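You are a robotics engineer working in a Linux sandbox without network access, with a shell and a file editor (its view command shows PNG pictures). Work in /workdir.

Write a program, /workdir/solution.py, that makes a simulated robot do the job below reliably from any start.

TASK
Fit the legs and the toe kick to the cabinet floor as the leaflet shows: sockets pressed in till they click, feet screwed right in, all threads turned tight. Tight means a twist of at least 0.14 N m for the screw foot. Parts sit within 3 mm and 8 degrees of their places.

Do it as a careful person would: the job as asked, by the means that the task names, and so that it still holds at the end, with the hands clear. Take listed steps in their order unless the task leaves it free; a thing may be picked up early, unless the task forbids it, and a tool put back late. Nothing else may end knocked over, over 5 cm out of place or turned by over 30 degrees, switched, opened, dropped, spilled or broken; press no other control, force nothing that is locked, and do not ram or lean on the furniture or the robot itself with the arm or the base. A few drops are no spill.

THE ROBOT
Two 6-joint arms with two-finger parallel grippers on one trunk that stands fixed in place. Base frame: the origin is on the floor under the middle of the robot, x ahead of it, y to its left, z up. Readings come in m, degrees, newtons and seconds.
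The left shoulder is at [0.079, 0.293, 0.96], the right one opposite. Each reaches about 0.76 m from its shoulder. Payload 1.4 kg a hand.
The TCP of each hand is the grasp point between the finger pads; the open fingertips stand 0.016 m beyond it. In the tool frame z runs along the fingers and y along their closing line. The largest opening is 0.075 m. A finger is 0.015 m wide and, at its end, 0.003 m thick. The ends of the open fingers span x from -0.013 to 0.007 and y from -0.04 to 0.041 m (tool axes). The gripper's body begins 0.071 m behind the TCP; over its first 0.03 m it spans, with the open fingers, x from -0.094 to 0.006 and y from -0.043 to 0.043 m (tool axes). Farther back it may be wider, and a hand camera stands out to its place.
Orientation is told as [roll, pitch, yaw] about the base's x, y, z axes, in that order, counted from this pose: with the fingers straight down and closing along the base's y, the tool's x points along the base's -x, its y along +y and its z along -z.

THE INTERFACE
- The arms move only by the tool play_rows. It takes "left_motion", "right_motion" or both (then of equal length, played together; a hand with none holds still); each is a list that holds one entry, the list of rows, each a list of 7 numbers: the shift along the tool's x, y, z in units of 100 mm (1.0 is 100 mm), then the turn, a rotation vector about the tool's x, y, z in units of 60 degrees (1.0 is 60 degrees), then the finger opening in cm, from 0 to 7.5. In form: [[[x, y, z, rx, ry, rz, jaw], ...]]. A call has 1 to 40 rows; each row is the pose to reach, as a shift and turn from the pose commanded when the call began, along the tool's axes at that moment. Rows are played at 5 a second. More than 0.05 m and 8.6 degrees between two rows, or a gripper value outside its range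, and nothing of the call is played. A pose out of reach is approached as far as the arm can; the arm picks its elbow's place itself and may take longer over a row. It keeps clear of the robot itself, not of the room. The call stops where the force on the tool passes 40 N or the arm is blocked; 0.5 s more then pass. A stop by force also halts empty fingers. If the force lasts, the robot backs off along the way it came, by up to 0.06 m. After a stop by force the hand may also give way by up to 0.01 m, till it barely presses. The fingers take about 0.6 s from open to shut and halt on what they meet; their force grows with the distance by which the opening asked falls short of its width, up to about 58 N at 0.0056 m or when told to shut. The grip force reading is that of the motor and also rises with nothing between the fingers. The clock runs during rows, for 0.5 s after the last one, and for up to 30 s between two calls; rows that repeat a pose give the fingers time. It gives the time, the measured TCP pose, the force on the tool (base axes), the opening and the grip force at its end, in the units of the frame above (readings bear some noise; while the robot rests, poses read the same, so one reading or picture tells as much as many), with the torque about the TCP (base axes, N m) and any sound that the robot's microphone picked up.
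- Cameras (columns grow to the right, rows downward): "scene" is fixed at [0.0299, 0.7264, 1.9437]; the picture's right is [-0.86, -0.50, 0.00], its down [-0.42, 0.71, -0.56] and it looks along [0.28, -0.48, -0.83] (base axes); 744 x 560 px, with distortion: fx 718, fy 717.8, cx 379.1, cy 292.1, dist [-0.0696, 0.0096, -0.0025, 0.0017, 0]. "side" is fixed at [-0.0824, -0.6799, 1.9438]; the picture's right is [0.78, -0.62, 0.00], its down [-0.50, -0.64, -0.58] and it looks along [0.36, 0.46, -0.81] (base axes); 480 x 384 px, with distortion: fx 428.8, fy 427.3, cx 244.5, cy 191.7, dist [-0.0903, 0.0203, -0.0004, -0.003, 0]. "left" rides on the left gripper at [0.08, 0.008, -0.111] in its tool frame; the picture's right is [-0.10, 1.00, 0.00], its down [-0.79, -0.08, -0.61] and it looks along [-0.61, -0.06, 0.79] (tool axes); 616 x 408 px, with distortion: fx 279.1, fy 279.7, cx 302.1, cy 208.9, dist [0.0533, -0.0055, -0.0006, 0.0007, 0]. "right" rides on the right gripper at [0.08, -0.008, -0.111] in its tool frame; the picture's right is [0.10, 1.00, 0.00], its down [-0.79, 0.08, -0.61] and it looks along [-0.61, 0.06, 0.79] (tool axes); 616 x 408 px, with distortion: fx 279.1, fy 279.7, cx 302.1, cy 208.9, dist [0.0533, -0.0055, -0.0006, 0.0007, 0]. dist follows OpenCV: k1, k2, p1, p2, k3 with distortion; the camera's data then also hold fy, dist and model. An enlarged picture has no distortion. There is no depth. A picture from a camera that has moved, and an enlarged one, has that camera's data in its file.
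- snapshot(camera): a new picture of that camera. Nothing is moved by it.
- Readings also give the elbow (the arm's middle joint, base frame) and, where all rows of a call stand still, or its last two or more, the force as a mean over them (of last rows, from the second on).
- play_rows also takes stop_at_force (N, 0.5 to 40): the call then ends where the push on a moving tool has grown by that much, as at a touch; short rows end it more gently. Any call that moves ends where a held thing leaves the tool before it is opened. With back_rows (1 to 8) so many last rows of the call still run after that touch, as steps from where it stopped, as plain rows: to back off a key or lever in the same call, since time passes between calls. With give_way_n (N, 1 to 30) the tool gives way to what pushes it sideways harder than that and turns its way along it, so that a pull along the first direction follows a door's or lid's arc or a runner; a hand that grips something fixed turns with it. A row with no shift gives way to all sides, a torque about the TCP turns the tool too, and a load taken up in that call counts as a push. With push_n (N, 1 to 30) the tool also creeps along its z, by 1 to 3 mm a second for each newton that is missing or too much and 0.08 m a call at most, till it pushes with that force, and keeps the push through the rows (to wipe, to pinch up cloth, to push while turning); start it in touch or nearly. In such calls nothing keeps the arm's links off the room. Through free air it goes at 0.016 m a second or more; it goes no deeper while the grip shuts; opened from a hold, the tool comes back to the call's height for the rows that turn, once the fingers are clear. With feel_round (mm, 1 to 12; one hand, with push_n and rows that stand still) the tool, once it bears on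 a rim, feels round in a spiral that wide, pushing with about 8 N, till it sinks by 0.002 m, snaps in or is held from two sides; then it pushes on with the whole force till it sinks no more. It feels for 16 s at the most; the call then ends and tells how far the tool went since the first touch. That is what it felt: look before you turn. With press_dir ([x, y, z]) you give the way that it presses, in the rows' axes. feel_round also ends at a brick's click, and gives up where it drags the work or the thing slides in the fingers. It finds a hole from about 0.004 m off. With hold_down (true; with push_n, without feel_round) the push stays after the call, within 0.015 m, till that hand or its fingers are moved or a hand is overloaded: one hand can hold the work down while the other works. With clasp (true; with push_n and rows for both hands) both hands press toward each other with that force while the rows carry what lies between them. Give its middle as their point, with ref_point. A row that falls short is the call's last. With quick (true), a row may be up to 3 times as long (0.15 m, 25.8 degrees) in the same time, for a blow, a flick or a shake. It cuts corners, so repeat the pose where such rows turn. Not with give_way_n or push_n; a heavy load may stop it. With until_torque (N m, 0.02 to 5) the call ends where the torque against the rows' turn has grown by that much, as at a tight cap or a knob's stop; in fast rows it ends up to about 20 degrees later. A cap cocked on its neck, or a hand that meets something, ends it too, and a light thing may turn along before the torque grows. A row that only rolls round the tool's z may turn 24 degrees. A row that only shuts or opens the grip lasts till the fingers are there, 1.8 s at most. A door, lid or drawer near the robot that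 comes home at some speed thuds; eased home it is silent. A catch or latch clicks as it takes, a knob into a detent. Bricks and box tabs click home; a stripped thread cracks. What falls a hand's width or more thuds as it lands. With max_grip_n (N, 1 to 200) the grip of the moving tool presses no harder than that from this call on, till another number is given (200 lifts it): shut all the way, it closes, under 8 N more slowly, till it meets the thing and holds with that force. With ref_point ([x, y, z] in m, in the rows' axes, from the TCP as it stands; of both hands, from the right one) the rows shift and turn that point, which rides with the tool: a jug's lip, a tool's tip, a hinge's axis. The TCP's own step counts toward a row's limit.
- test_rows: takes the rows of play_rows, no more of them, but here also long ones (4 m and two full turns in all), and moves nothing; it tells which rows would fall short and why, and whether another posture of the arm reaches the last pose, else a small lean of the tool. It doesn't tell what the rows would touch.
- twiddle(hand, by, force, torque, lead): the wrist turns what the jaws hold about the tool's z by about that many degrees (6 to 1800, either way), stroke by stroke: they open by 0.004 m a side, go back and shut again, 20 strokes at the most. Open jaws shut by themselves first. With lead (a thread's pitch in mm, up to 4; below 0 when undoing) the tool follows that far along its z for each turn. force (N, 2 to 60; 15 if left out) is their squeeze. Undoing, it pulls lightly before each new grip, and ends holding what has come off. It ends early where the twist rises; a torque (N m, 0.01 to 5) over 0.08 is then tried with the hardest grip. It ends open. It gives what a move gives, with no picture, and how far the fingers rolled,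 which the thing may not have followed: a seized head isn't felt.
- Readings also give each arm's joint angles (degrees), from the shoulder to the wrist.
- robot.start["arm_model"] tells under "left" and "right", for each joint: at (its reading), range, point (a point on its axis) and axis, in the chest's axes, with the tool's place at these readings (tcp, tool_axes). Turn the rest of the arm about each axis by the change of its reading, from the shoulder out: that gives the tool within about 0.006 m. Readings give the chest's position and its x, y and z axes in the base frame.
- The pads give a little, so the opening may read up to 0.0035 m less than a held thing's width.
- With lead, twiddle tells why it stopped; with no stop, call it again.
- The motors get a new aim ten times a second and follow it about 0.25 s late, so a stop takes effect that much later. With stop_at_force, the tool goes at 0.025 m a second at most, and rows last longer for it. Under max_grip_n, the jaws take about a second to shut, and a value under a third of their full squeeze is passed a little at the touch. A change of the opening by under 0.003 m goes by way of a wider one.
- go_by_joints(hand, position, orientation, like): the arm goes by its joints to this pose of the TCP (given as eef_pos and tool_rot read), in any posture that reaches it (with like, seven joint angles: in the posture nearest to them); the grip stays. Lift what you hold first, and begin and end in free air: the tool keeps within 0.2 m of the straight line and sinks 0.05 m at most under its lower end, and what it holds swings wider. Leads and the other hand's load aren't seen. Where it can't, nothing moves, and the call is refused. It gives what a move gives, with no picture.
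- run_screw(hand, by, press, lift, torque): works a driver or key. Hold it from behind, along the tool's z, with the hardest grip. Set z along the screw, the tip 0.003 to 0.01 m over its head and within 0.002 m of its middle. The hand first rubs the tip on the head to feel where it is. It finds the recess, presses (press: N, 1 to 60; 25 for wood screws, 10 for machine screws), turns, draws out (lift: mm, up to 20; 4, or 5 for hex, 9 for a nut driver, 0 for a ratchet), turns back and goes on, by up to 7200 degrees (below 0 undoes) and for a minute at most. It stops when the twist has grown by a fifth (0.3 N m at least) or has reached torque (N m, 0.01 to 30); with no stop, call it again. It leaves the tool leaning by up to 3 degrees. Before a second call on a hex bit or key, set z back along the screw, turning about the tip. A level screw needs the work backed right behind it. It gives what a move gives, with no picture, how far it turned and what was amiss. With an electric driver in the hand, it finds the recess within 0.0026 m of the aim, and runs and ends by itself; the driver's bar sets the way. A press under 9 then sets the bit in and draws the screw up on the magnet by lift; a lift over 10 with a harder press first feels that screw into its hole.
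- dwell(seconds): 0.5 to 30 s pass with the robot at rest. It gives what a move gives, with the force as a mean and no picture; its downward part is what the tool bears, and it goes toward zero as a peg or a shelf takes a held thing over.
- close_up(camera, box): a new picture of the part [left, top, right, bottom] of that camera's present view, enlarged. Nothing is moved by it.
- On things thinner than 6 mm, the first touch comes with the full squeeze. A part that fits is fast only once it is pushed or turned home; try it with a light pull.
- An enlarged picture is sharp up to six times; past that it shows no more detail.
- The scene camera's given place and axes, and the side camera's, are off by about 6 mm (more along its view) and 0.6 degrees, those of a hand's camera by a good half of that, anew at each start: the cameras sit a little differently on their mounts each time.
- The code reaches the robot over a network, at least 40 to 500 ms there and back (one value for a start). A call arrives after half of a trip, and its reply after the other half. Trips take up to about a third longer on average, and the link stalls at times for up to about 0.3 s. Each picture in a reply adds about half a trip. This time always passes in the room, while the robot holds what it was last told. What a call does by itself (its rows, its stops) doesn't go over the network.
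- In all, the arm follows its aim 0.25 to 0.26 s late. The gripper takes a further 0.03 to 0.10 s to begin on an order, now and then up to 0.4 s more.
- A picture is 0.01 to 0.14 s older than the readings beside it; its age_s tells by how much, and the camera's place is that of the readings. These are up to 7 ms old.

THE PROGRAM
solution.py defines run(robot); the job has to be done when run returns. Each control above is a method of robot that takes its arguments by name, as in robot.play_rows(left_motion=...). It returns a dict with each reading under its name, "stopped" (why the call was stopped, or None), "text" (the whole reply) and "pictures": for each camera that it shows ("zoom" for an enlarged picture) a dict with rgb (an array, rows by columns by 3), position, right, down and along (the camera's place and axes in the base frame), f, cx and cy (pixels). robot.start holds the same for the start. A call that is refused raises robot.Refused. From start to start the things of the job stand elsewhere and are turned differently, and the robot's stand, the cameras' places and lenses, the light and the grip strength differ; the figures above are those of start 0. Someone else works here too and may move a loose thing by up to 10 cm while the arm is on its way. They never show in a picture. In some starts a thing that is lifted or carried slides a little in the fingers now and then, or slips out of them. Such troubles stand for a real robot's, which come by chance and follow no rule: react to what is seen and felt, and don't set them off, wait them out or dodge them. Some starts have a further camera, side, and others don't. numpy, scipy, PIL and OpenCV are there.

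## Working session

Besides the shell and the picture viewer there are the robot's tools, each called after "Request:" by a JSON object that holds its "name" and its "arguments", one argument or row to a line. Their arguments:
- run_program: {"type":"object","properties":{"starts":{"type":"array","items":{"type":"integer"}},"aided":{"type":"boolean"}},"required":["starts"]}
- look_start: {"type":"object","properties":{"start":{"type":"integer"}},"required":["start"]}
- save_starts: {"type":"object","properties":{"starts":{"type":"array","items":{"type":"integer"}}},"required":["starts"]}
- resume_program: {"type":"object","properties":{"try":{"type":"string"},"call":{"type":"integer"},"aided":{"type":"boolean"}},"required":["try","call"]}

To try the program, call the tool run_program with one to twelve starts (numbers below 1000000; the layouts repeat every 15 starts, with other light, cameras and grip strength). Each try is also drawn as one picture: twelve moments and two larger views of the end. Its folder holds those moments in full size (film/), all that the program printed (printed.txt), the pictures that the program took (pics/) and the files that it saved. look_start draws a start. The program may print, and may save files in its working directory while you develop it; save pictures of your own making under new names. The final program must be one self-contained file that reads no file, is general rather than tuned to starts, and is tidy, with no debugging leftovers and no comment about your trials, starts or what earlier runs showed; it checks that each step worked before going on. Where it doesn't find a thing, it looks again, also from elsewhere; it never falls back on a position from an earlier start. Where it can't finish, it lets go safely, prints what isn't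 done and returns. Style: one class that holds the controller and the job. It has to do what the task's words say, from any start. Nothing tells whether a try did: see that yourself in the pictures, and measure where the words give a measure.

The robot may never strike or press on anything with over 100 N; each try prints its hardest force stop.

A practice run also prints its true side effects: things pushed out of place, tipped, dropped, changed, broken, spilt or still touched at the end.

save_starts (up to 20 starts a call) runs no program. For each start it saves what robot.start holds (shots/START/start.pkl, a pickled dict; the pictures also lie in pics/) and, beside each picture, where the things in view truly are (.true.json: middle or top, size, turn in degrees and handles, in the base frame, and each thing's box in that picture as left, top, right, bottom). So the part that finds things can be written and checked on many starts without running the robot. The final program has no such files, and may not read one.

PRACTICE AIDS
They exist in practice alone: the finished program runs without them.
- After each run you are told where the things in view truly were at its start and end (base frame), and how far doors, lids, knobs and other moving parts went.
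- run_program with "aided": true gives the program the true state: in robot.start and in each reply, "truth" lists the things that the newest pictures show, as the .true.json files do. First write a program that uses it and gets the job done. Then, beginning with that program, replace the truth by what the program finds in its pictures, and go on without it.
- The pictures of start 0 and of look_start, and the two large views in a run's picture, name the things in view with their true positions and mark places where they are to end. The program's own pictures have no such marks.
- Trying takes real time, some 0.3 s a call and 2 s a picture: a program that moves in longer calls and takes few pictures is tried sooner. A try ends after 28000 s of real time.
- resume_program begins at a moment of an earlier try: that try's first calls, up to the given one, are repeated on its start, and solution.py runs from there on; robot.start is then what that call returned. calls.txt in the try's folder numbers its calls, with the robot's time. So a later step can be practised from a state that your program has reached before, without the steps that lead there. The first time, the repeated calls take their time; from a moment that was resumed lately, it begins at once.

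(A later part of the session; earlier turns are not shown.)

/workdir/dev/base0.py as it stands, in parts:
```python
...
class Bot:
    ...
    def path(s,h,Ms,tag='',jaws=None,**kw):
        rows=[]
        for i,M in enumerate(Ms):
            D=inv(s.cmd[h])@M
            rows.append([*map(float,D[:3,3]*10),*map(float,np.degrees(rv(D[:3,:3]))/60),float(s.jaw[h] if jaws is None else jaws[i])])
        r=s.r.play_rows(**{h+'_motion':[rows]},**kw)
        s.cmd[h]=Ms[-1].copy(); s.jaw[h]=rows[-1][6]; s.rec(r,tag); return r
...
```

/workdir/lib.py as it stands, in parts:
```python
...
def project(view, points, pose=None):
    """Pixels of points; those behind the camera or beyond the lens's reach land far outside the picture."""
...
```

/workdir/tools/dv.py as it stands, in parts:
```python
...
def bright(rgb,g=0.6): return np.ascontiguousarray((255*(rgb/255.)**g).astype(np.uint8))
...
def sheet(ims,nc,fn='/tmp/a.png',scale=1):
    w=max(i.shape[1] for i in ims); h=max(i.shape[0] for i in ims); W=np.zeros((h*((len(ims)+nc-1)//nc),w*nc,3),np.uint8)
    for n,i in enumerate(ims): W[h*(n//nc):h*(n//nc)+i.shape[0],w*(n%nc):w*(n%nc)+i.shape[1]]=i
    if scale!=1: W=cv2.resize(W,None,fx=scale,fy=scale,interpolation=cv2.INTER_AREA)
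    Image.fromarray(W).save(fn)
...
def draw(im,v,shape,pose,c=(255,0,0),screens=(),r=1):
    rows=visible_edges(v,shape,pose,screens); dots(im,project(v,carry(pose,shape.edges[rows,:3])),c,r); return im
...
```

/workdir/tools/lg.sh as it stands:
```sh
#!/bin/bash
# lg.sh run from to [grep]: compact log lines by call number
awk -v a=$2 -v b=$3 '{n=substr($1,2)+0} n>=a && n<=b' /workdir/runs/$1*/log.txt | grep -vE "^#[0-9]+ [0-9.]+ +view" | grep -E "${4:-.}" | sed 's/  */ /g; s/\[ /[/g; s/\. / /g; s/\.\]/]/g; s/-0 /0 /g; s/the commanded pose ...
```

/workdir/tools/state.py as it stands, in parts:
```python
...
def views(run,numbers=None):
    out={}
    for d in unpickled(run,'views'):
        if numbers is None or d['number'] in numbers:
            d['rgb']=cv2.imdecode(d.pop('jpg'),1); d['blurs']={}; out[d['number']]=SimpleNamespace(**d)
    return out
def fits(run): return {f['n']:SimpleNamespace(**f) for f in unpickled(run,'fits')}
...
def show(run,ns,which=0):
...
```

```bash
cd /workdir && W=330 tools/lg.sh 019_start46 0 9999 'STEP|TROUBLE|GRASP|SURVEY|CALIB|!! [^N]' | tail -32
```

```text
#215 359.6 STEP 4 x tube real 773 cpu 55
#218 364.9 GRASP left tube [74 16 72] pitch 20 joints [-41 58 53 48 -3 -13]
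#234 386.3 STEP 3 x tube real 815 cpu 57
#237 392.9 GRASP left tube [134 235 54] pitch 40 joints [-18 33 109 -4 -8 -10]
#306 498.9 STEP 3 x tube real 1086 cpu 60
#310 513.5 GRASP right tube [77 15 73] pitch 20 joints [31 41 83 34 -1 0]
#326 534.2 STEP 2 x tube real 1136 cpu 62
#330 545.5 GRASP left tube [-18 445 55] pitch 20 joints [12 15 129 16 -8 -24]
#344 566.2 STEP 1 x tube real 1185 cpu 64
#347 573.2 GRASP left tube [176 294 54] pitch 25 joints [-10 47 77 29 -7 -17]
#363 597.6 STEP 2 x clip real 1233 cpu 66
#367 612.1 GRASP right clip [220 -369 13] pitch 15 joints [-23 73 41 58 -15 114]
#392 654.7 STEP 1 x clip real 1318 cpu 69
#392 654.7 GRASP nip right clip [303 -436 9] pitch 45 joints [-15 72 51 10 2 -42] way [-66 22 0]
#437 737.0 SURVEY [('toe kick', 228, 3, 56, 0), ('holder', 27, 310, 11, 0), ('holder', 34, -279, 13, 0), ('foot', -9, -232, 38, 0), ('foot', 206, -269, 31, 0), ('foot', -52, -432, 31, 0), ('foot', 33, -434, 32, 0)] fitted [('socket', 1), ('socket', 0), ('socket', 2), ('socket', 3), ('tube', 0), ('tube', 1), ('tube', 2), ('tube',
#437 737.0 STEP 1 x clip real 1418 cpu 84
#437 737.0 TROUBLE in next_step RuntimeError('no clip is to be seen') ['next_step:2284', 'next_step:2191', 'advance:1726']
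#465 783.9 SURVEY [('toe kick', 228, 3, 56, 0), ('holder', 27, 310, 11, 0), ('holder', 34, -279, 13, 0), ('foot', -9, -232, 38, 0), ('foot', 206, -269, 31, 0), ('foot', -52, -432, 31, 0), ('foot', 33, -434, 32, 0)] fitted [('socket', 1), ('socket', 0), ('socket', 2), ('socket', 3), ('tube', 0), ('tube', 1), ('tube', 2), ('tube',
#465 783.9 STEP 1 x clip real 1486 cpu 94
#465 783.9 TROUBLE in next_step RuntimeError('no clip is to be seen') ['next_step:2284', 'next_step:2191', 'advance:1726']
#493 830.3 SURVEY [('toe kick', 228, 3, 56, 0), ('holder', 27, 310, 11, 0), ('holder', 34, -279, 13, 0), ('foot', -9, -232, 38, 0), ('foot', 206, -269, 31, 0), ('foot', -52, -432, 31, 0), ('foot', 33, -434, 32, 0)] fitted [('socket', 1), ('socket', 0), ('socket', 2), ('socket', 3), ('tube', 0), ('tube', 1), ('tube', 2), ('tube',
#493 830.3 STEP 1 x clip real 1566 cpu 104
#493 830.3 TROUBLE in next_step RuntimeError('no clip is to be seen') ['next_step:2284', 'next_step:2191', 'advance:1726']
#521 877.3 SURVEY [('toe kick', 228, 3, 56, 0), ('holder', 27, 310, 11, 0), ('holder', 34, -279, 13, 0), ('foot', -9, -232, 38, 0), ('foot', 206, -269, 31, 0), ('foot', -52, -432, 31, 0), ('foot', 33, -434, 32, 0)] fitted [('socket', 1), ('socket', 0), ('socket', 2), ('socket', 3), ('tube', 0), ('tube', 1), ('tube', 2), ('tube',
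#521 877.3 STEP 1 x clip real 1639 cpu 114
#521 877.3 TROUBLE in next_step RuntimeError('no clip is to be seen') ['next_step:2284', 'next_step:2191', 'advance:1726']
#549 925.3 SURVEY [('toe kick', 228, 3, 56, 0), ('holder', 27, 310, 11, 0), ('holder', 34, -279, 13, 0), ('foot', -9, -232, 38, 0), ('foot', 206, -269, 31, 0), ('foot', -52, -432, 31, 0), ('foot', 33, -434, 32, 0)] fitted [('socket', 1), ('socket', 0), ('socket', 2), ('socket', 3), ('tube', 0), ('tube', 1), ('tube', 2), ('tube',
#549 925.3 STEP 1 x clip real 1709 cpu 125
#549 925.3 TROUBLE in next_step RuntimeError('no clip is to be seen') ['next_step:2284', 'next_step:2191', 'advance:1726']
#577 973.1 SURVEY [('toe kick', 228, 3, 56, 0), ('holder', 27, 310, 11, 0), ('holder', 34, -279, 13, 0), ('foot', -9, -232, 38, 0), ('foot', 206, -269, 31, 0), ('foot', -52, -432, 31, 0), ('foot', 33, -434, 32, 0)] fitted [('socket', 1), ('socket', 0), ('socket', 2), ('socket', 3), ('tube', 0), ('tube', 1), ('tube', 2), ('tube',
#577 973.1 STEP 1 x clip real 1778 cpu 136
#577 973.1 TROUBLE in next_step RuntimeError('no clip is to be seen') ['next_step:2284', 'next_step:2191', 'advance:1726']
```

```bash
cd /workdir && W=420 tools/lg.sh 019_start56 0 9999 'TROUBLE|GRASP.*clip|SURVEY|CALIB|!! [^N]|look_closely.*CLIP'
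```

```text
#26 32.3 CALIB left 7 zeros [0.08 0.03 0.18 0.97 1.11 -1.14] offset [4.2 2.79 -0.62] stand [1.8 7.3 0.3 0.3 -0.2 0.3] mount [0.5 2.4 -1.9 -0.1 0.1 0.1]
#41 57.2 CALIB right 6 zeros [-0.18 0.35 -0.21 1.99 -3.64 -1.37] offset [8.43 -3.63 -1.74] stand [1.4 8.8 -1.4 -0.7 -0.6 -0.7] mount [0.6 2.1 4.7 -0.5 0 0 ]
#54 63.2 SURVEY [('toe kick', 184, 3, 56, 0), ('holder', 27, 311, 11, 0), ('holder', 27, -310, 13, 0), ('socket', -126, -233, 22, 0), ('tube', 184, 268, 55, 0), ('tube', -107, 320, 54, 0), ('tube', 256, 234, 55, 0), ('clip', 271, -85, 9, 0), ('foot', 313, -350, 32, 0), ('foot', 182, -298, 28, 0), ('socket', -105, 397, 22, 0), ('tube', 48, 459, 56, 0), ('socket', -131, -324, 21, 0), ('clip', 208, -442, 10, 0), ('foot'
#216 329.4 fit43 refit<look_closely CLIP v[63] moved [1.7 -1.9 5.2 -0.1 0 0.4] at [209.6 -444.3 5.8 0 -0.1 -117.2] score 0.87 n 110
#217 330.7 GRASP right clip [210 -444 15] pitch 25 joints [-18 67 50 41 -11 -32]
#237 356.9 GRASP nip right clip [271 -85 9] pitch 35 joints [14 76 36 33 -10 27] way [-22 -45 0]
#239 369.9 fit49 refit<look_closely CLIP v[68]
#240 369.9 fit50 refit<look_closely CLIP v[69]
#240 369.9 TROUBLE in next_step RuntimeError("the clip isn't where it was seen") ['next_step:2284', 'next_step:2191', 'advance:1728', 'make_way:1754', 'draw_nearer:2293', 'draw_nearer:1624', 'look_closely:1593']
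#256 380.5 SURVEY [('toe kick', 184, 3, 56, 0), ('holder', 27, 311, 11, 0), ('holder', 27, -310, 13, 0), ('foot', 313, -350, 32, 0), ('foot', 182, -298, 28, 0), ('foot', -73, -457, 30, 0), ('foot', -185, -441, 32, 0), ('clip', 271, -86, 10, 0)] fitted [('socket', 1), ('socket', 0), ('socket', 2), ('socket', 3), ('tube', 0), ('tube', 1), ('tube', 3), ('tube', 2), ('clip', 2)] leaflet [311.2 0.4 0 0 0 0 ]
#256 380.5 GRASP nip right clip [271 -86 10] pitch 35 joints [14 76 37 33 -10 27] way [-22 -45 0]
#258 405.1 fit53 refit<look_closely CLIP v[80]
#259 405.1 fit54 refit<look_closely CLIP v[81]
#259 405.1 TROUBLE in next_step RuntimeError("the clip isn't where it was seen") ['next_step:2284', 'next_step:2191', 'advance:1728', 'make_way:1754', 'draw_nearer:2293', 'draw_nearer:1624', 'look_closely:1593']
#290 447.1 SURVEY [('toe kick', 184, 3, 56, 0), ('holder', 27, 311, 11, 0), ('holder', 27, -310, 13, 0), ('foot', 313, -350, 32, 0), ('foot', 182, -298, 28, 0), ('foot', -73, -457, 30, 0), ('foot', -185, -441, 32, 0)] fitted [('socket', 1), ('socket', 0), ('socket', 2), ('socket', 3), ('tube', 0), ('tube', 1), ('tube', 3), ('tube', 2), ('clip', 2)] leaflet [311.2 0.4 0 0 0 0 ]
#290 447.1 TROUBLE in next_step RuntimeError('no clip is to be seen') ['next_step:2284', 'next_step:2191', 'advance:1726']
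#303 452.5 SURVEY [('toe kick', 184, 3, 56, 0), ('holder', 27, 311, 11, 0), ('holder', 27, -310, 13, 0), ('foot', 313, -350, 32, 0), ('foot', 182, -298, 28, 0), ('foot', -73, -457, 30, 0), ('foot', -185, -441, 32, 0), ('clip', 271, -85, 9, 0)] fitted [('socket', 1), ('socket', 0), ('socket', 2), ('socket', 3), ('tube', 0), ('tube', 1), ('tube', 3), ('tube', 2), ('clip', 2)] leaflet [311.2 0.4 0 0 0 0 ]
#303 452.5 GRASP nip right clip [271 -85 9] pitch 35 joints [14 76 36 33 -10 27] way [-22 -45 0]
#305 475.8 fit59 refit<look_closely CLIP v[109]
#306 475.8 fit60 refit<look_closely CLIP v[110]
#306 475.8 TROUBLE in next_step RuntimeError("the clip isn't where it was seen") ['next_step:2284', 'next_step:2191', 'advance:1728', 'make_way:1754', 'draw_nearer:2293', 'draw_nearer:1624', 'look_closely:1593']
#322 486.1 SURVEY [('toe kick', 184, 3, 56, 0), ('holder', 27, 311, 11, 0), ('holder', 27, -310, 13, 0), ('foot', 313, -350, 32, 0), ('foot', 182, -298, 28, 0), ('foot', -73, -457, 30, 0), ('foot', -185, -441, 32, 0), ('clip', 271, -85, 9, 0)] fitted [('socket', 1), ('socket', 0), ('socket', 2), ('socket', 3), ('tube', 0), ('tube', 1), ('tube', 3), ('tube', 2), ('clip', 2)] leaflet [311.2 0.4 0 0 0 0 ]
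#322 486.1 GRASP nip right clip [271 -85 9] pitch 35 joints [14 76 36 33 -10 27] way [-22 -45 0]
#323 506.6 r travel<draw_nearer 33 tcp [-95.2 -649.2 464.8] off [0.7 0.3 0.1 0 -0.1 0.1] F [0.4 0.5 0.2] T [0 0.01 0.03] gap 0.0 42.5 !! right hand out of reach, approached as far as the arm can {}
#323 506.6 TROUBLE in next_step RuntimeError('the right arm was stopped: right hand out of reach, approached as far as the arm can') ['next_step:2284', 'next_step:2191', 'advance:1728', 'make_way:1754', 'draw_nearer:2293', 'draw_nearer:1623', 'travel:1206', 'follow:1177']
#336 511.1 SURVEY [('toe kick', 184, 3, 56, 0), ('holder', 27, 311, 11, 0), ('holder', 27, -310, 13, 0), ('foot', 313, -350, 32, 0), ('foot', 182, -298, 28, 0), ('foot', -73, -457, 30, 0), ('foot', -185, -441, 32, 0), ('clip', 271, -85, 9, 0)] fitted [('socket', 1), ('socket', 0), ('socket', 2), ('socket', 3), ('tube', 0), ('tube', 1), ('tube', 3), ('tube', 2), ('clip', 2)] leaflet [311.2 0.4 0 0 0 0 ]
#336 511.1 GRASP nip right clip [271 -85 9] pitch 35 joints [14 76 36 33 -10 27] way [-22 -45 0]
#338 534.9 fit65 refit<look_closely CLIP v[131]
#339 534.9 fit66 refit<look_closely CLIP v[132]
#339 534.9 TROUBLE in next_step RuntimeError("the clip isn't where it was seen") ['next_step:2284', 'next_step:2191', 'advance:1728', 'make_way:1754', 'draw_nearer:2293', 'draw_nearer:1624', 'look_closely:1593']
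```

```bash
cd /workdir && export OMP_NUM_THREADS=1 OPENBLAS_NUM_THREADS=1; W=250 Q='s/xx//' tools/lg.sh 019_start46 392 412; cat tools/state.py | head -60
```

```text
#392 654.7 fit65 leave_on_leg<deliver CLIP v[82] moved [0.9 -0.1 2.8 -0.2 0.3 -0.3] at [-76.4 118.3 48.8 -0.2 0.3 -0.2] score 0.87 n 58
#392 654.7 STEP 1 x clip real 1318 cpu 69
#392 654.7 GRASP nip right clip [303 -436 9] pitch 45 joints [-15 72 51 10 2 -42] way [-66 22 0]
#393 666.5 r travel<draw_nearer 24 tcp [292.5 -431 57.7] off [0 3 8.3 -0.2 -0.5 0.2] F [-7.7 1.2 1.6] T [-0.07 0 0.02] gap 0.0 46.3 q [-15 68 52 13 2 -42] e [-0.2 1.62 -1.58 0.58 -0.16 -0.03]
#394 666.5 fit66 refit<look_closely CLIP v[83] moved [0.1 2.1 4.4 -0.3 0 0.6] at [303.5 -433.4 3.9 -0.2 -0.3 -108.4] score 0.89 n 102
#395 668.7 r move<draw_nearer 4 tcp [292.3 -431.3 39.7] off [-0.2 0.5 -1 0 0.3 0.1] F [-2.5 1.3 1.4] T [-0.01 -0.02 0.02] gap 0.0 45.1 q [-15 71 50 13 2 -42] e [-0.08 0.87 -0.65 -0.08 -0.13 0.09]
#396 670.3 r move<draw_nearer 4 tcp [292.9 -431.6 26.7] off [0.4 0.2 -2 0.1 0.5 0.1] F [-3.3 0.7 0.8] T [0 0.04 0.02] gap 0.0 45.9 q [-15 72 49 12 2 -42] e [-0.01 0.17 0.59 -1.02 -0.05 0.15]
#397 671.3 r settle<draw_nearer 1 tcp [294.8 -432.1 25.7] off [2.3 -0.2 -3 -0.2 -0.5 0.1] F [7.8 -2.3 -1.3] T [0.02 0.08 0.02] gap 0.0 45.4 q [-15 72 51 10 2 -42] e [-0.04 -0.33 0.56 0.22 -0.11 0.24]
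#398 672.5 r settle<draw_nearer 1 tcp [292.1 -431.8 26.5] off [-0.4 0 -2.2 0 0.3 0.1] F [12.8 -3.3 -3.8] T [0.03 0.11 -0.01] gap 0.0 45.5 q [-15 72 51 11 2 -42] e [0.09 -0.48 0.78 -0.25 -0.01 0.35]
#399 673.5 r set_gap<draw_nearer 1 tcp [292 -431.9 25.8] off [-0.5 -0.1 -2.9 0 0.3 0 ] F [3.1 -1.1 0 ] T [0 0.01 -0.05] gap 0.0 46.0 q [-15 72 51 11 2 -42] e [0.06 -0.59 0.8 -0.17 -0.1 0.26]
#400 675.3 r move<draw_nearer 5 tcp [286 -430.2 26.2] off [0.1 -0.5 -2.5 0.1 0.4 0.1] F [3.2 0.3 -0.1] T [0 0.02 0.01] gap 0.0 45.8 q [-15 70 55 9 2 -42] e [0.09 -0.79 1.42 -0.58 -0.01 0.35]
#401 677.5 r move<draw_nearer 7 tcp [271.9 -426.1 28.4] off [-0.7 -0.8 -0.3 0 -0.1 0 ] F [2.9 -1.4 0.1] T [0.01 0.04 0.01] gap 0.0 45.5 q [-15 65 64 4 2 -42] e [0.14 -0.35 0.56 0.18 0.1 0.33]
#402 679.9 r move<draw_nearer 8 tcp [249.5 -419.2 23.3] off [-3.2 -0.5 -5.4 0.3 0.8 0.1] F [1.8 -0.3 -0.8] T [0.03 0.06 -0.01] gap 0.0 45.7 q [-15 61 74 -1 2 -42] e [0.17 -0.78 0.66 -0.32 0.28 0.44]
#403 682.5 r move<draw_nearer 9 tcp [223.8 -409.5 26.7] off [-2.3 0.4 -2 0.3 0.4 -0.1] F [2.1 -0.2 -0.8] T [0.03 0.01 0.01] gap 0.0 45.1 q [-14 55 85 -7 2 -42] e [0.09 -0.6 0.5 -0.46 0.27 0.21]
#404 683.5 r set_gap<draw_nearer 1 tcp [223.8 -409.5 26.6] off [-1.2 -0.4 -1.2 0.2 0.2 -0.1] F [3.1 0.3 0 ] T [0.02 0.03 0.04] gap 0.0 45.7 q [-14 55 85 -7 2 -42] e [0.09 -0.62 0.5 -0.45 0.27 0.21]
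#405 684.8 r move<draw_nearer 2 tcp [224 -409.7 26.5] off [-2.1 0.2 -2.2 0.3 0.3 -0.1] F [1.7 -0.5 -1 ] T [0.01 -0.01 0.02] gap 0.0 45.6 q [-14 55 85 -7 2 -42] e [0.14 -0.61 0.29 -0.37 0.36 0.1 ]
#406 686.8 r move<draw_nearer 6 tcp [224.4 -409.7 70.4] off [-1.6 0.2 -3.3 0.3 0 -0.2] F [2.4 -0.7 -1.1] T [0 -0.01 -0.02] gap 0.0 45.6 q [-14 49 85 -1 2 -42] e [0.1 -0.7 0.04 0.1 0.31 0.02]
#407 687.8 r let_go<work 1 tcp [223.3 -408.5 68.1] off [-1.2 0.6 -2.5 0 0.2 0.1] F [-1.9 0.1 0.2] T [0.02 0.07 0.05] gap 0.0 45.9 q [-14 50 85 -1 2 -42] e [-0.03 -0.71 0.27 -0.14 0.17 0.36]
#408 689.0 r set_gap<let_go 1 tcp [222.9 -408.7 68.2] off [-1.7 0.3 -2.4 0.1 0.1 -0.3] F [0.9 0.3 0.4] T [-0.01 0.02 0.03] gap 18.0 0.0 q [-14 50 85 -1 3 -41] e [0.02 -0.63 0.14 0.02 0.03 0.01]
#409 691.2 r let_go<work 7 tcp [223.4 -408.6 178.6] off [-1.5 0.3 -3.8 0.1 -0.1 -0.4] F [-1.3 0.1 -2.2] T [-0.02 -0.08 -0.01] gap 18.0 0.1 q [-14 40 75 18 3 -41] e [-0.02 -0.44 -0.54 0.56 -0.02 -0.14]
#410 692.2 l renew_order<survey 0 tcp [-402.2 559.3 247.8] off [-0.5 0.7 -0.5 0 -0.1 -0.1] F [-1 -0.3 -1.2] T [0.02 0.01 0.01] gap 52.8 0.1 q [110 -12 112 70 0 0] e [-0.04 -0.23 0.05 0.08 -0.02 -0.14]
#411 696.0 r travel<park 15 tcp [-233 -415.9 248.8] off [1.5 -2.5 -0.4 -0.4 0.2 0.4] F [2.2 -4.5 2.7] T [-0.01 0.01 -0.02] gap 18.0 0.0 q [-62 -12 112 70 0 0] e [-0.2 -0.38 0.23 0.36 -0.28 0.1 ]
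#412 697.1 r renew_order<survey 0 tcp [-233.6 -415.4 249.5] off [0.9 -2 0.3 -0.4 0.2 0.4] F [0.6 -0.1 0.3] T [0.04 0.06 -0.01] gap 18.0 0.1 q [-62 -12 112 70 0 0] e [-0.13 -0.23 0.27 0.17 -0.27 0.17]
import sys; sys.path.insert(0,'/workdir/tools')
from dv import *
import lib, glob
SHARED = {**{n: v for n, v in vars(lib).items() if isinstance(v, SimpleNamespace)}, **{'kind ' + n: k for n, k in KINDS.items()}}
class Loader(pickle.Unpickler):
    def persistent_load(s, n): return SHARED[n]
def unpickled(run,what):
    f = open(f'/workdir/runs/{run}/{what}.pkl', 'rb')
    while True:
        try: yield Loader(f).load()
        except EOFError: return
def views(run,numbers=None):
    out={}
    for d in unpickled(run,'views'):
        if numbers is None or d['number'] in numbers:
            d['rgb']=cv2.imdecode(d.pop('jpg'),1); d['blurs']={}; out[d['number']]=SimpleNamespace(**d)
    return out
def fits(run): return {f['n']:SimpleNamespace(**f) for f in unpickled(run,'fits')}
def states(run): return list(unpickled(run,'states'))
def show(run,ns,which=0):
    F=fits(run); V=views(run,{n for k in ns for n in F[k].views}); ims=[]
    for k in ns:
        f=F[k]
        for n in f.views if which is None else f.views[which:which+1]:
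            v=V[n]; im=bright(v.rgb); draw(im,v,f.shape,f.guess,(0,120,255),f.screens,0.7)
            if f.fit: draw(im,v,f.shape,f.fit.pose,(255,0,0),f.screens,0.9)
            cv2.putText(im,f'{run[4:]} fit{k} {f.who[0]} {f.fit.score if f.fit else 0:.2f}',(5,18),0,0.55,(0,255,0),2); ims.append(im)
    return ims
if __name__=='__main__':
    ims=[]
    for a in sys.argv[1:]:
        run,ns=a.split(':'); ims+=show(run,[int(n) for n in ns.split(',')],None)
    sheet(ims,min(len(ims),2 if len(ims)<=4 else 3),scale=1 if len(ims)<=4 else 0.8)
```

```bash
cd /workdir && export OMP_NUM_THREADS=1 OPENBLAS_NUM_THREADS=1; W=120 tools/lg.sh 019_start46 412 437 'zzz'; grep -E "^#(41[2-9]|42[0-9]|43[0-7]) .*view" runs/019_start46/log.txt | head -30; cat tools/dv.py | head -50; cat > /tmp/t.py <<'E'
import sys; sys.path.insert(0,'/workdir/tools')
from state import *
F=fits('019_start56'); V=views('019_start56',{68,69})
ims=show('019_start46',[66])
for k in (49,50):
    f=F[k]; v=V[f.views[0]]; im=bright(v.rgb); draw(im,v,f.shape,f.guess,(0,120,255),f.screens,0.7); ims.append(im)
sheet(ims,2)
E
timeout 100 python3 /tmp/t.py
```

```text
#413 697.1   view84 scene
#414 697.1   view85 side
#415 697.1   view86 scene
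#416 697.1   view87 side
#417 697.1   view88 scene
#418 697.1   view89 side
#419 697.1   view90 scene
#420 697.1   view91 side
#422 713.5   view92 left
#424 716.5   view93 left
#426 719.5   view94 left
#429 728.3   view95 right
#431 731.1   view96 right
#433 733.9   view97 right
#435 737.0   view98 right
#436 737.0   view99 scene
#437 737.0   view100 side
import sys,pickle; sys.path.insert(0,'/workdir')
from lib import *
from PIL import Image
np.set_printoptions(precision=4,suppress=True,linewidth=200)
def mmdeg(t): return (np.asarray(t) * np.r_[[1000] * 3, [1 / DEG] * 3]).round(2)
def load(run): 
    import glob
    return pickle.load(open(glob.glob(f'/workdir/runs/{run}*/log.pkl')[0],'rb'))
def bright(rgb,g=0.6): return np.ascontiguousarray((255*(rgb/255.)**g).astype(np.uint8))
def line(im,v,P,c=(255,0,0),closed=False):
    cv2.polylines(im,[(project(v,np.asarray(P,float))*8).round().astype(np.int32)],closed,c,1,cv2.LINE_AA,3)
def dots(im,px,c=(255,0,0),r=1):
    for p in px: cv2.circle(im,tuple((p*8).round().astype(int)),int(r*8),c,-1,cv2.LINE_AA,3)
def sheet(ims,nc,fn='/tmp/a.png',scale=1):
    w=max(i.shape[1] for i in ims); h=max(i.shape[0] for i in ims); W=np.zeros((h*((len(ims)+nc-1)//nc),w*nc,3),np.uint8)
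    for n,i in enumerate(ims): W[h*(n//nc):h*(n//nc)+i.shape[0],w*(n%nc):w*(n%nc)+i.shape[1]]=i
    if scale!=1: W=cv2.resize(W,None,fx=scale,fy=scale,interpolation=cv2.INTER_AREA)
    Image.fromarray(W).save(fn)
def wire(im,v,pose,pts,c=(255,0,0)):
    pts=np.array(pts,float); h=ConvexHull(pts); E={}
    for s,n in zip(h.simplices,h.equations):
        for a,b in((0,1),(1,2),(0,2)): E.setdefault(tuple(sorted((s[a],s[b]))),[]).append(n[:3])
    for e,n in E.items():
        if n[0]@n[1]<0.999: line(im,v,carry(pose,pts[list(e)]),c)
def boxpts(x,y,z): return np.array(list(itertools.product(x,y,z)))*MM
def prep(V):
    for v in V: v.blurs={}; v.screens=getattr(v,'screens',[])
    return V
def draw(im,v,shape,pose,c=(255,0,0),screens=(),r=1):
    rows=visible_edges(v,shape,pose,screens); dots(im,project(v,carry(pose,shape.edges[rows,:3])),c,r); return im
def fit_dims(make,dims,groups,spread,fixed=(),iters=6):
    """groups: list of (views,pose); every view gets its own small camera slack"""
    dims=dict(dims); names=[k for k in dims if k not in fixed]
    items=[(v,P.copy()) for V,P in groups for v in V]
    for it in range(iters):
        S=make(**dims); D=[(make(**{**dims,k:dims[k]+1e-3}).edges[:,:3]-S.edges[:,:3])/1e-3 for k in names]
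        A=[];b=[];n=len(items); out=[]
        for i,(v,P) in enumerate(items):
            f=fit_shape([v],S,P,spread if it==0 else spread*0.5); P[:]=f.pose; out.append(round(f.score,2))
            p=edge_profiles(v,S,P,2.5*MM if it<3 else 1.5*MM); o,w=edge_peaks(p); sg=(0.9 if it<2 else 0.5 if it<4 else 0.3)*MM
            bel=w*np.exp(-0.5*(o/sg)**2); bel/=bel.sum(1,keepdims=True)+0.08; W=bel.sum(1); t=(bel*o).sum(1)/(W+1e-9)
            a=np.zeros((len(t),len(names)+6*n)); a[:,:len(names)]=np.stack([(d[p.rows]*p.moves[:,:3]).sum(1) for d in D],1); a[:,len(names)+6*i:len(names)+6*i+6]=p.moves*spread*0.4
            A.append(a*np.sqrt(W)[:,None]/(0.3*MM)); b.append(t*np.sqrt(W)/(0.3*MM))
        A=np.vstack(A); b=np.concatenate(b); H=np.linalg.inv(A.T@A+np.eye(A.shape[1])*np.r_[[0.5]*len(names),[1]*6*n]); x=H@A.T@b
        for k,d in zip(names,x): dims[k]+=d
    print(np.array(out),{k:(round(float(dims[k]),2),round(float(np.sqrt(H[j,j])),2)) for j,k in enumerate(names)})
    return dims,items
```

View /tmp/a.png

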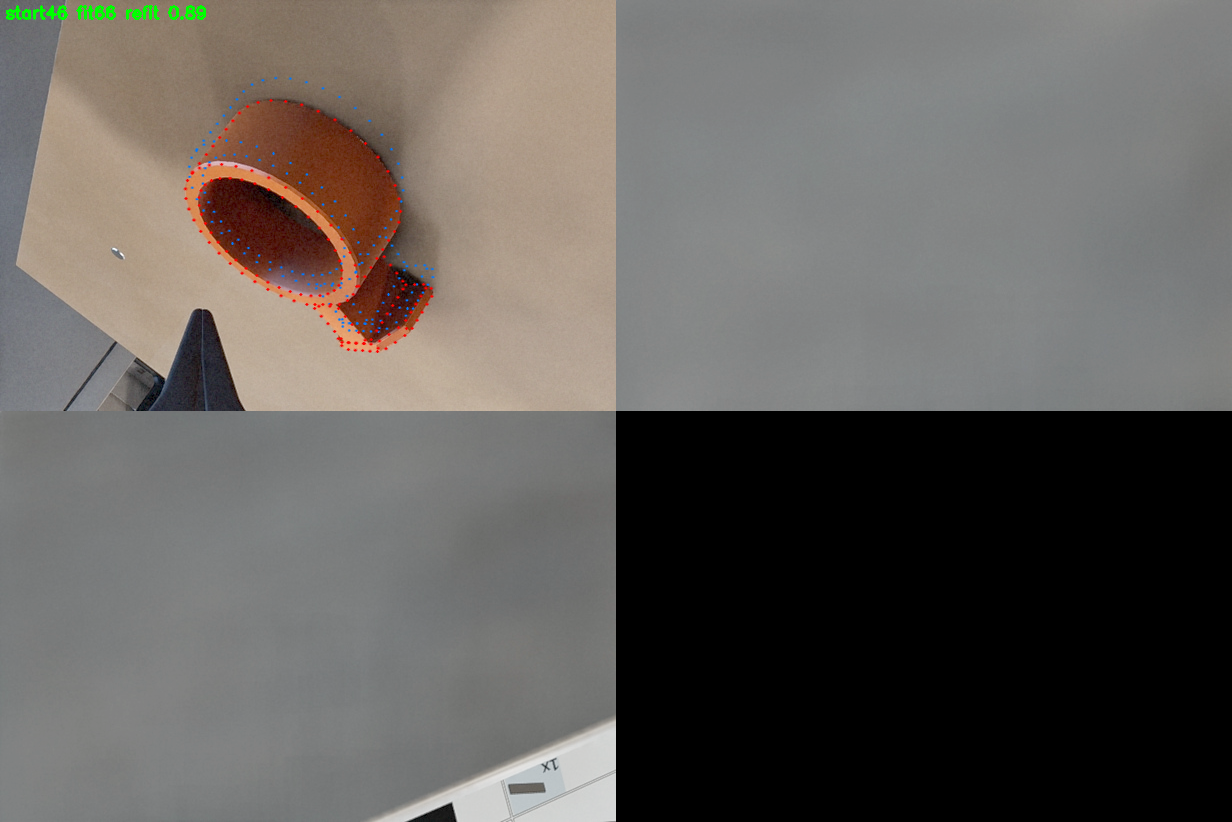

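```bash
cd /workdir && export OMP_NUM_THREADS=1 OPENBLAS_NUM_THREADS=1; cat > /tmp/t.py <<'E'
import sys; sys.path.insert(0,'/workdir/tools')
from state import *
V=views('019_start46',set(range(84,101))); ims=[]
for n in (90,91,95,96,97,98):
    v=V[n]; im=bright(v.rgb); p=project(v,np.array([[0.245,-0.402,0.02]]))[0]; print(n,p)
    if (p>0).all() and (p<v.size).all():
        x,y=p.astype(int); r=40 if n<92 else 70
        c=im[max(y-r,0):y+r,max(x-r,0):x+r]; ims.append(cv2.resize(c,(400,400),interpolation=cv2.INTER_CUBIC))
sheet(ims,3)
E
timeout 100 python3 /tmp/t.py; ls runs/019_start46/film
```

```text
90 [269.6817 160.4159]
91 [242.1581 246.7436]
95 [-204.8689   56.0826]
96 [30.4858 51.1243]
97 [275.9547 165.5419]
98 [333.2634 292.5056]
00_0s.png
01_38s.png
02_64s.png
03_136s.png
04_172s.png
05_240s.png
06_298s.png
07_412s.png
08_512s.png
09_714s.png
10_854s.png
11_978s.png
```

View /tmp/a.png

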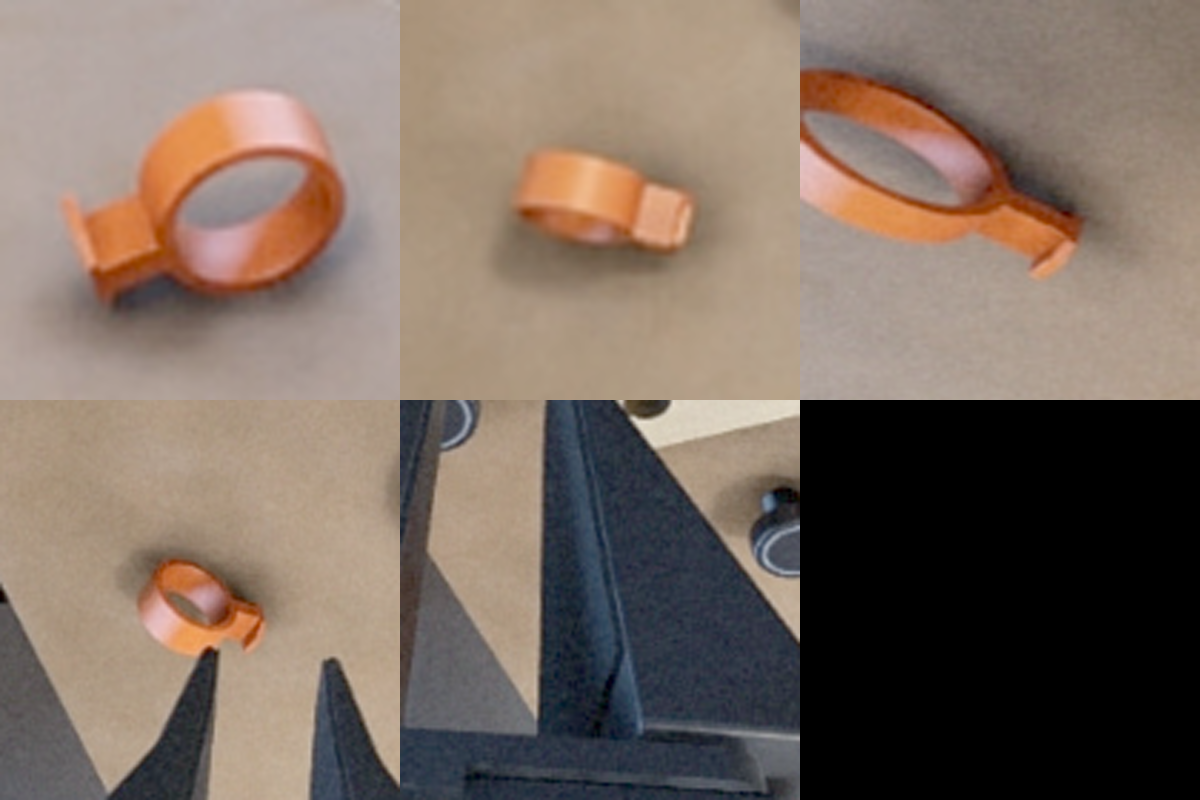

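```bash
cd /workdir && for r in runs/019_start*; do n=$(basename $r); echo "== $n"; W=130 tools/lg.sh $n 0 9999 'GRASP (nip|.*clip)|TROUBLE' | grep -A1 -E "nip|TROUBLE" | grep -v '^--' | cut -c1-125 | head -14; done 2>&1 | grep -v "no clip is to" | head -70
```

```text
== 019_start45
#120 207.1 TROUBLE in next_step RuntimeError("the socket isn't where it was seen") ['next_step:2284', 'next_step:2191', 'adva
#329 518.4 GRASP right clip [120 -441 13] pitch 20 joints [-17 65 54 45 3 10]
#369 573.0 GRASP nip right clip [324 -347 12] pitch 60 joints [-5 83 47 -4 13 97] way [-70 6 0]
#402 632.0 GRASP right clip [271 -345 12] pitch 50 joints [-9 77 42 15 -15 -13]
== 019_start46
#392 654.7 GRASP nip right clip [303 -436 9] pitch 45 joints [-15 72 51 10 2 -42] way [-66 22 0]
== 019_start48
== 019_start49
#322 588.4 GRASP nip right clip [257 -222 9] pitch 55 joints [-5 80 42 3 -16 35] way [-70 0 0]
#353 652.8 GRASP right clip [199 -222 12] pitch 40 joints [-4 73 44 27 -23 -27]
== 019_start51
== 019_start53
#297 482.1 GRASP nip right clip [261 -103 9] pitch 50 joints [24 82 35 13 -5 -47] way [-42 -56 0]
#348 620.1 GRASP right clip [207 -159 11] pitch 35 joints [19 75 39 31 -6 -5]
== 019_start54
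#328 538.2 GRASP nip right clip [277 -174 8] pitch 45 joints [7 76 43 18 -1 -47] way [-58 -40 0]
#359 597.5 GRASP right clip [220 -219 12] pitch 40 joints [-3 71 47 31 -23 -33]
#394 659.8 TROUBLE in next_step RuntimeError("the clip isn't seen in the hand") ['next_step:2284', 'next_step:2191', 'advance
#423 703.7 GRASP left clip [43 284 34] pitch 5 joints [-11 49 77 47 0 -12]
#670 1147.3 GRASP nip right foot [318 -419 31] pitch 75 joints [-18 82 61 -34 -3 89] way [-68 18 0]
== 019_start55
== 019_start56
#237 356.9 GRASP nip right clip [271 -85 9] pitch 35 joints [14 76 36 33 -10 27] way [-22 -45 0]
#240 369.9 TROUBLE in next_step RuntimeError("the clip isn't where it was seen") ['next_step:2284', 'next_step:2191', 'advanc
#256 380.5 GRASP nip right clip [271 -86 10] pitch 35 joints [14 76 37 33 -10 27] way [-22 -45 0]
#259 405.1 TROUBLE in next_step RuntimeError("the clip isn't where it was seen") ['next_step:2284', 'next_step:2191', 'advanc
#303 452.5 GRASP nip right clip [271 -85 9] pitch 35 joints [14 76 36 33 -10 27] way [-22 -45 0]
#306 475.8 TROUBLE in next_step RuntimeError("the clip isn't where it was seen") ['next_step:2284', 'next_step:2191', 'advanc
#322 486.1 GRASP nip right clip [271 -85 9] pitch 35 joints [14 76 36 33 -10 27] way [-22 -45 0]
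#323 506.6 TROUBLE in next_step RuntimeError('the right arm was stopped: right hand out of reach, approached as far as the ar
#336 511.1 GRASP nip right clip [271 -85 9] pitch 35 joints [14 76 36 33 -10 27] way [-22 -45 0]
#339 534.9 TROUBLE in next_step RuntimeError("the clip isn't where it was seen") ['next_step:2284', 'next_step:2191', 'advanc
== 019_start57
== 019_start58
#438 843.0 TROUBLE in next_step RuntimeError("the foot isn't seen on its leg") ['next_step:2284', 'next_step:2191', 'advance:
#524 1022.3 TROUBLE in next_step RuntimeError('there is no clear way for the left arm') ['next_step:2284', 'next_step:2191', 
#539 1052.8 TROUBLE in next_step RuntimeError('there is no clear way for the left arm') ['next_step:2284', 'next_step:2191', 
#622 1218.7 TROUBLE in next_step RuntimeError('there is no clear way for the left arm') ['next_step:2284', 'next_step:2191', 
== 019_start59
```

```bash
cd /workdir && W=200 tools/lg.sh 019_start54 386 394; echo; W=200 tools/lg.sh 019_start58 426 438; echo; W=500 tools/lg.sh 019_start58 438 640 'STEP|TROUBLE|GRASP|SURVEY' | sed 's/fitted.*//'
```

```text
#386 650.2 fit76 regard_load<take_aim CLIP v[100] moved [-0.1 0 0 0.4 0 -0.1] at [-73.9 119.1 143.9 -0.1 -0.1 -0.3] score 0.84 n 106
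#386 650.2 fit77 take_aim<deliver TUBE v[100] moved [0.7 1.8 0 0.2 0.2 0 ] at [-74.7 120.7 24.5 0.2 0.2 0 ] score 0.92 n 30
#387 652.2 l tap<feel_in 4 load [-76 121.4 119.6] off [-1.5 0.8 0.2 0 0.1 0.2] F [-2.5 2.1 -0.6] T [0.02 -0.03 -0.03] gap 40.3 55.3
#388 653.6 l tap<feel_in 3 load [-77.5 123.5 102.5] off [2.3 -1.8 0.1 -0.3 -0.6 0.1] F [-2.1 2.8 0.3] T [-0.05 -0.01 -0.07] gap 40.3 55.5
#388 653.6 tap tap [-3.2 3.1 -13 ]
#389 654.9 l bear<push_home 3 load [-76.5 123.2 85.4] off [5.5 -4 2.6 -0.8 -1.2 0.2] F [-0.3 -0.1 1.5] T [-0.02 -0.02 0 ] gap 40.3 54.8
#390 656.2 l bear<push_home 3 load [-75.5 122.7 68.3] off [6.7 -4.4 2.5 -1.1 -1.5 0.2] F [-0.7 -0.4 1.4] T [0.02 0.02 -0.02] gap 40.3 54.9
#391 657.6 l bear<push_home 3 load [-74.9 121.4 51.3] off [7.3 -5.3 2.6 -1.1 -1.5 0.4] F [0.4 -0.6 0.7] T [-0.01 -0.02 0 ] gap 40.3 55.0
#392 658.9 l bear<push_home 3 load [-74.8 121.5 46.3] off [7.3 -4.8 9.8 -1.1 -1.5 0.3] F [-0.6 -0.4 5.8] T [0.08 -0.1 0 ] gap 40.3 54.8
#392 658.9 RESULT push_home True
#392 658.9 RESULT feel_in True
#393 659.8 l leave_on_leg<deliver 1 load [-74.9 120.6 46.8] off [0.3 -0.8 0.7 0.2 -0.2 -0.1] F [3.4 -2.3 1.1] T [0.02 0.07 -0.04] gap 40.3 55.2
#394 659.8 fit78 regard_load<leave_on_leg CLIP v[101]
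#394 659.8 fit79 regard_load<leave_on_leg CLIP v[101]
#394 659.8 TROUBLE in next_step RuntimeError("the clip isn't seen in the hand") ['next_step:2284', 'next_step:2191', 'advance:1731', 'deliver:1776', 'leave_on_leg:1854', 'regard_load:1671']

#426 823.0 r settle<close_on 1 tcp [-12 -455.2 37.5] off [-1 -0.5 -0.3 -0.1 0.1 -0.2] F [0.4 -0.6 0.4] T [0.03 0.07 0.01] gap 74.7 0.0
#427 824.9 r set_gap<close_on 1 tcp [-12.4 -454.3 36.9] off [-1.5 0.4 -1 0 0 -0.1] F [-0.3 -0.3 1.3] T [0.03 0.07 0.01] gap 52.2 57.3
#428 826.8 r move<fetch 5 load [-9.3 -456.2 38.9] off [-3.8 1.5 -7.1 0.4 0.7 -0.2] F [-0.5 -0.2 -2.1] T [-0.03 -0.09 0.03] gap 52.2 56.8
#429 826.8 fit93 regard_load<fetch FOOT v[104] moved [-0.1 -0.5 1.2 0 -0.2 0 ] at [-9.1 -456.7 40.2 0.1 0.3 -1.3] score 0.71 n 98
#430 833.1 r travel<take_aim 24 load [73.3 115.2 129.7] off [-1.2 -4.1 -10.7 -1 0.8 -0.2] F [3.2 2 0.5] T [-0.01 0.06 -0.01] gap 52.2 56.9
#431 833.1 fit94 regard_load<take_aim FOOT v[105] moved [0.9 1.1 -0.6 0.3 -0.1 0 ] at [73.9 116.8 129.3 -0.1 1.1 74.7] score 0.72 n 98
#431 833.1 fit95 take_aim<deliver TUBE v[105] moved [0.3 1.7 0 -0.9 0.5 0 ] at [75.7 121.9 24.5 -0.9 0.5 -0.4] score 0.85 n 74
#432 835.7 r tap<feel_in 4 load [80.6 124.1 131.7] off [3.7 0.3 12.1 0.8 -0.6 -0.3] F [6.2 3.6 1.4] T [-0.03 0.11 0.01] gap 52.2 57.0
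#433 837.2 r tap<feel_in 3 load [77.3 121.7 113.3] off [8.2 6.6 20.1 2.5 -2.4 -0.1] F [0.1 -0.7 5.6] T [-0.2 0.1 0.02] gap 52.2 56.7
#433 837.2 tap tap [0.8 -1.6 -2.2]
#434 838.8 r bear<push_home 3 load [77.7 121.3 113.3] off [7.7 7.6 21.5 2.6 -2.6 -0.1] F [1 1.8 5.8] T [-0.1 0.05 0 ] gap 52.2 57.4
#434 838.8 RESULT push_home True
#434 838.8 RESULT feel_in True
#435 839.9 r release<leave_on_leg 1 load [78 121.7 115.1] off [0.1 0.4 1.6 0.1 -0.1 0 ] F [-1.3 -1.1 -0.6] T [-0.03 0.02 0.01] gap 52.2 57.1
#436 841.3 r set_gap<release 1 tcp [73.5 117.5 153.8] off [1.5 1.8 4 0.4 -0.5 0 ] F [-1.8 -1.1 -0.6] T [-0.04 -0.03 0.01] gap 72.2 0.0
#437 843.0 r move<release 4 tcp [74.3 118.4 187 ] off [2.3 2.7 7.7 0.9 -1 0.1] F [-1.7 -2.9 -0.1] T [0 0.01 0.01] gap 72.2 0.1
#438 843.0 fit96 leave_on_leg<deliver FOOT v[106] moved [2.2 -0.1 4.6 0.2 1.1 0 ] at [79.9 121.2 115.6 0.9 0.8 74.9] score 0.18 n 126
#438 843.0 TROUBLE in next_step RuntimeError("the foot isn't seen on its leg") ['next_step:2284', 'next_step:2191', 'advance:1731', 'deliver:1776', 'leave_on_leg:1864']

#438 843.0 TROUBLE in next_step RuntimeError("the foot isn't seen on its leg") ['next_step:2284', 'next_step:2191', 'advance:1731', 'deliver:1776', 'leave_on_leg:1864']
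#451 851.0 SURVEY [('holder', 27, -310, 12, 0), ('holder', -5, 314, 11, 0), ('foot', 252, -324, 28, 1), ('foot', 254, 48, 29, 0), ('toe kick', -134, -2, 67, 0), ('foot', 201, 341, 26, 61)] 
#451 851.0 STEP 3 x foot real 1758 cpu 119
#454 876.3 GRASP right foot [260 -324 33] pitch 30 joints [-5 68 48 34 2 14]
#472 904.4 STEP 2 x foot real 1818 cpu 122
#524 1022.3 STEP 2 x foot real 2073 cpu 123
#524 1022.3 TROUBLE in next_step RuntimeError('there is no clear way for the left arm') ['next_step:2284', 'next_step:2191', 'advance:1729', 'fetch:1605', 'go_over:1598', 'travel:1204']
#537 1033.7 SURVEY [('holder', 27, -310, 12, 0), ('holder', -5, 314, 11, 0), ('foot', 254, 48, 29, 0), ('toe kick', -134, -2, 67, 0), ('foot', 201, 341, 26, 61)] 
#537 1033.7 STEP 2 x foot real 2120 cpu 130
#539 1052.8 TROUBLE in next_step RuntimeError('there is no clear way for the left arm') ['next_step:2284', 'next_step:2191', 'advance:1729', 'fetch:1613', 'go_over:1598', 'travel:1204']
#555 1067.4 SURVEY [('holder', 27, -310, 12, 0), ('holder', -5, 314, 11, 0), ('foot', 260, 45, 32, 0), ('toe kick', -134, -2, 67, 0), ('foot', 201, 341, 26, 61)] 
#555 1067.4 STEP 2 x foot real 2174 cpu 138
#558 1086.9 GRASP left foot [202 347 27] pitch 49 joints [-8 55 79 20 -43 -55]
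#572 1111.3 STEP 1 x foot real 2221 cpu 141
#622 1218.7 STEP 1 x foot real 2411 cpu 142
#622 1218.7 TROUBLE in next_step RuntimeError('there is no clear way for the left arm') ['next_step:2284', 'next_step:2191', 'advance:1729', 'fetch:1605', 'go_over:1598', 'travel:1204']
#635 1229.0 SURVEY [('holder', 27, -310, 12, 0), ('holder', -5, 314, 11, 0), ('foot', 260, 45, 32, 0), ('toe kick', -134, -2, 67, 0)] 
#635 1229.0 STEP 1 x foot real 2442 cpu 148
#640 1255.5 GRASP left foot [261 44 31] pitch 45 joints [-24 68 53 10 7 9]
```

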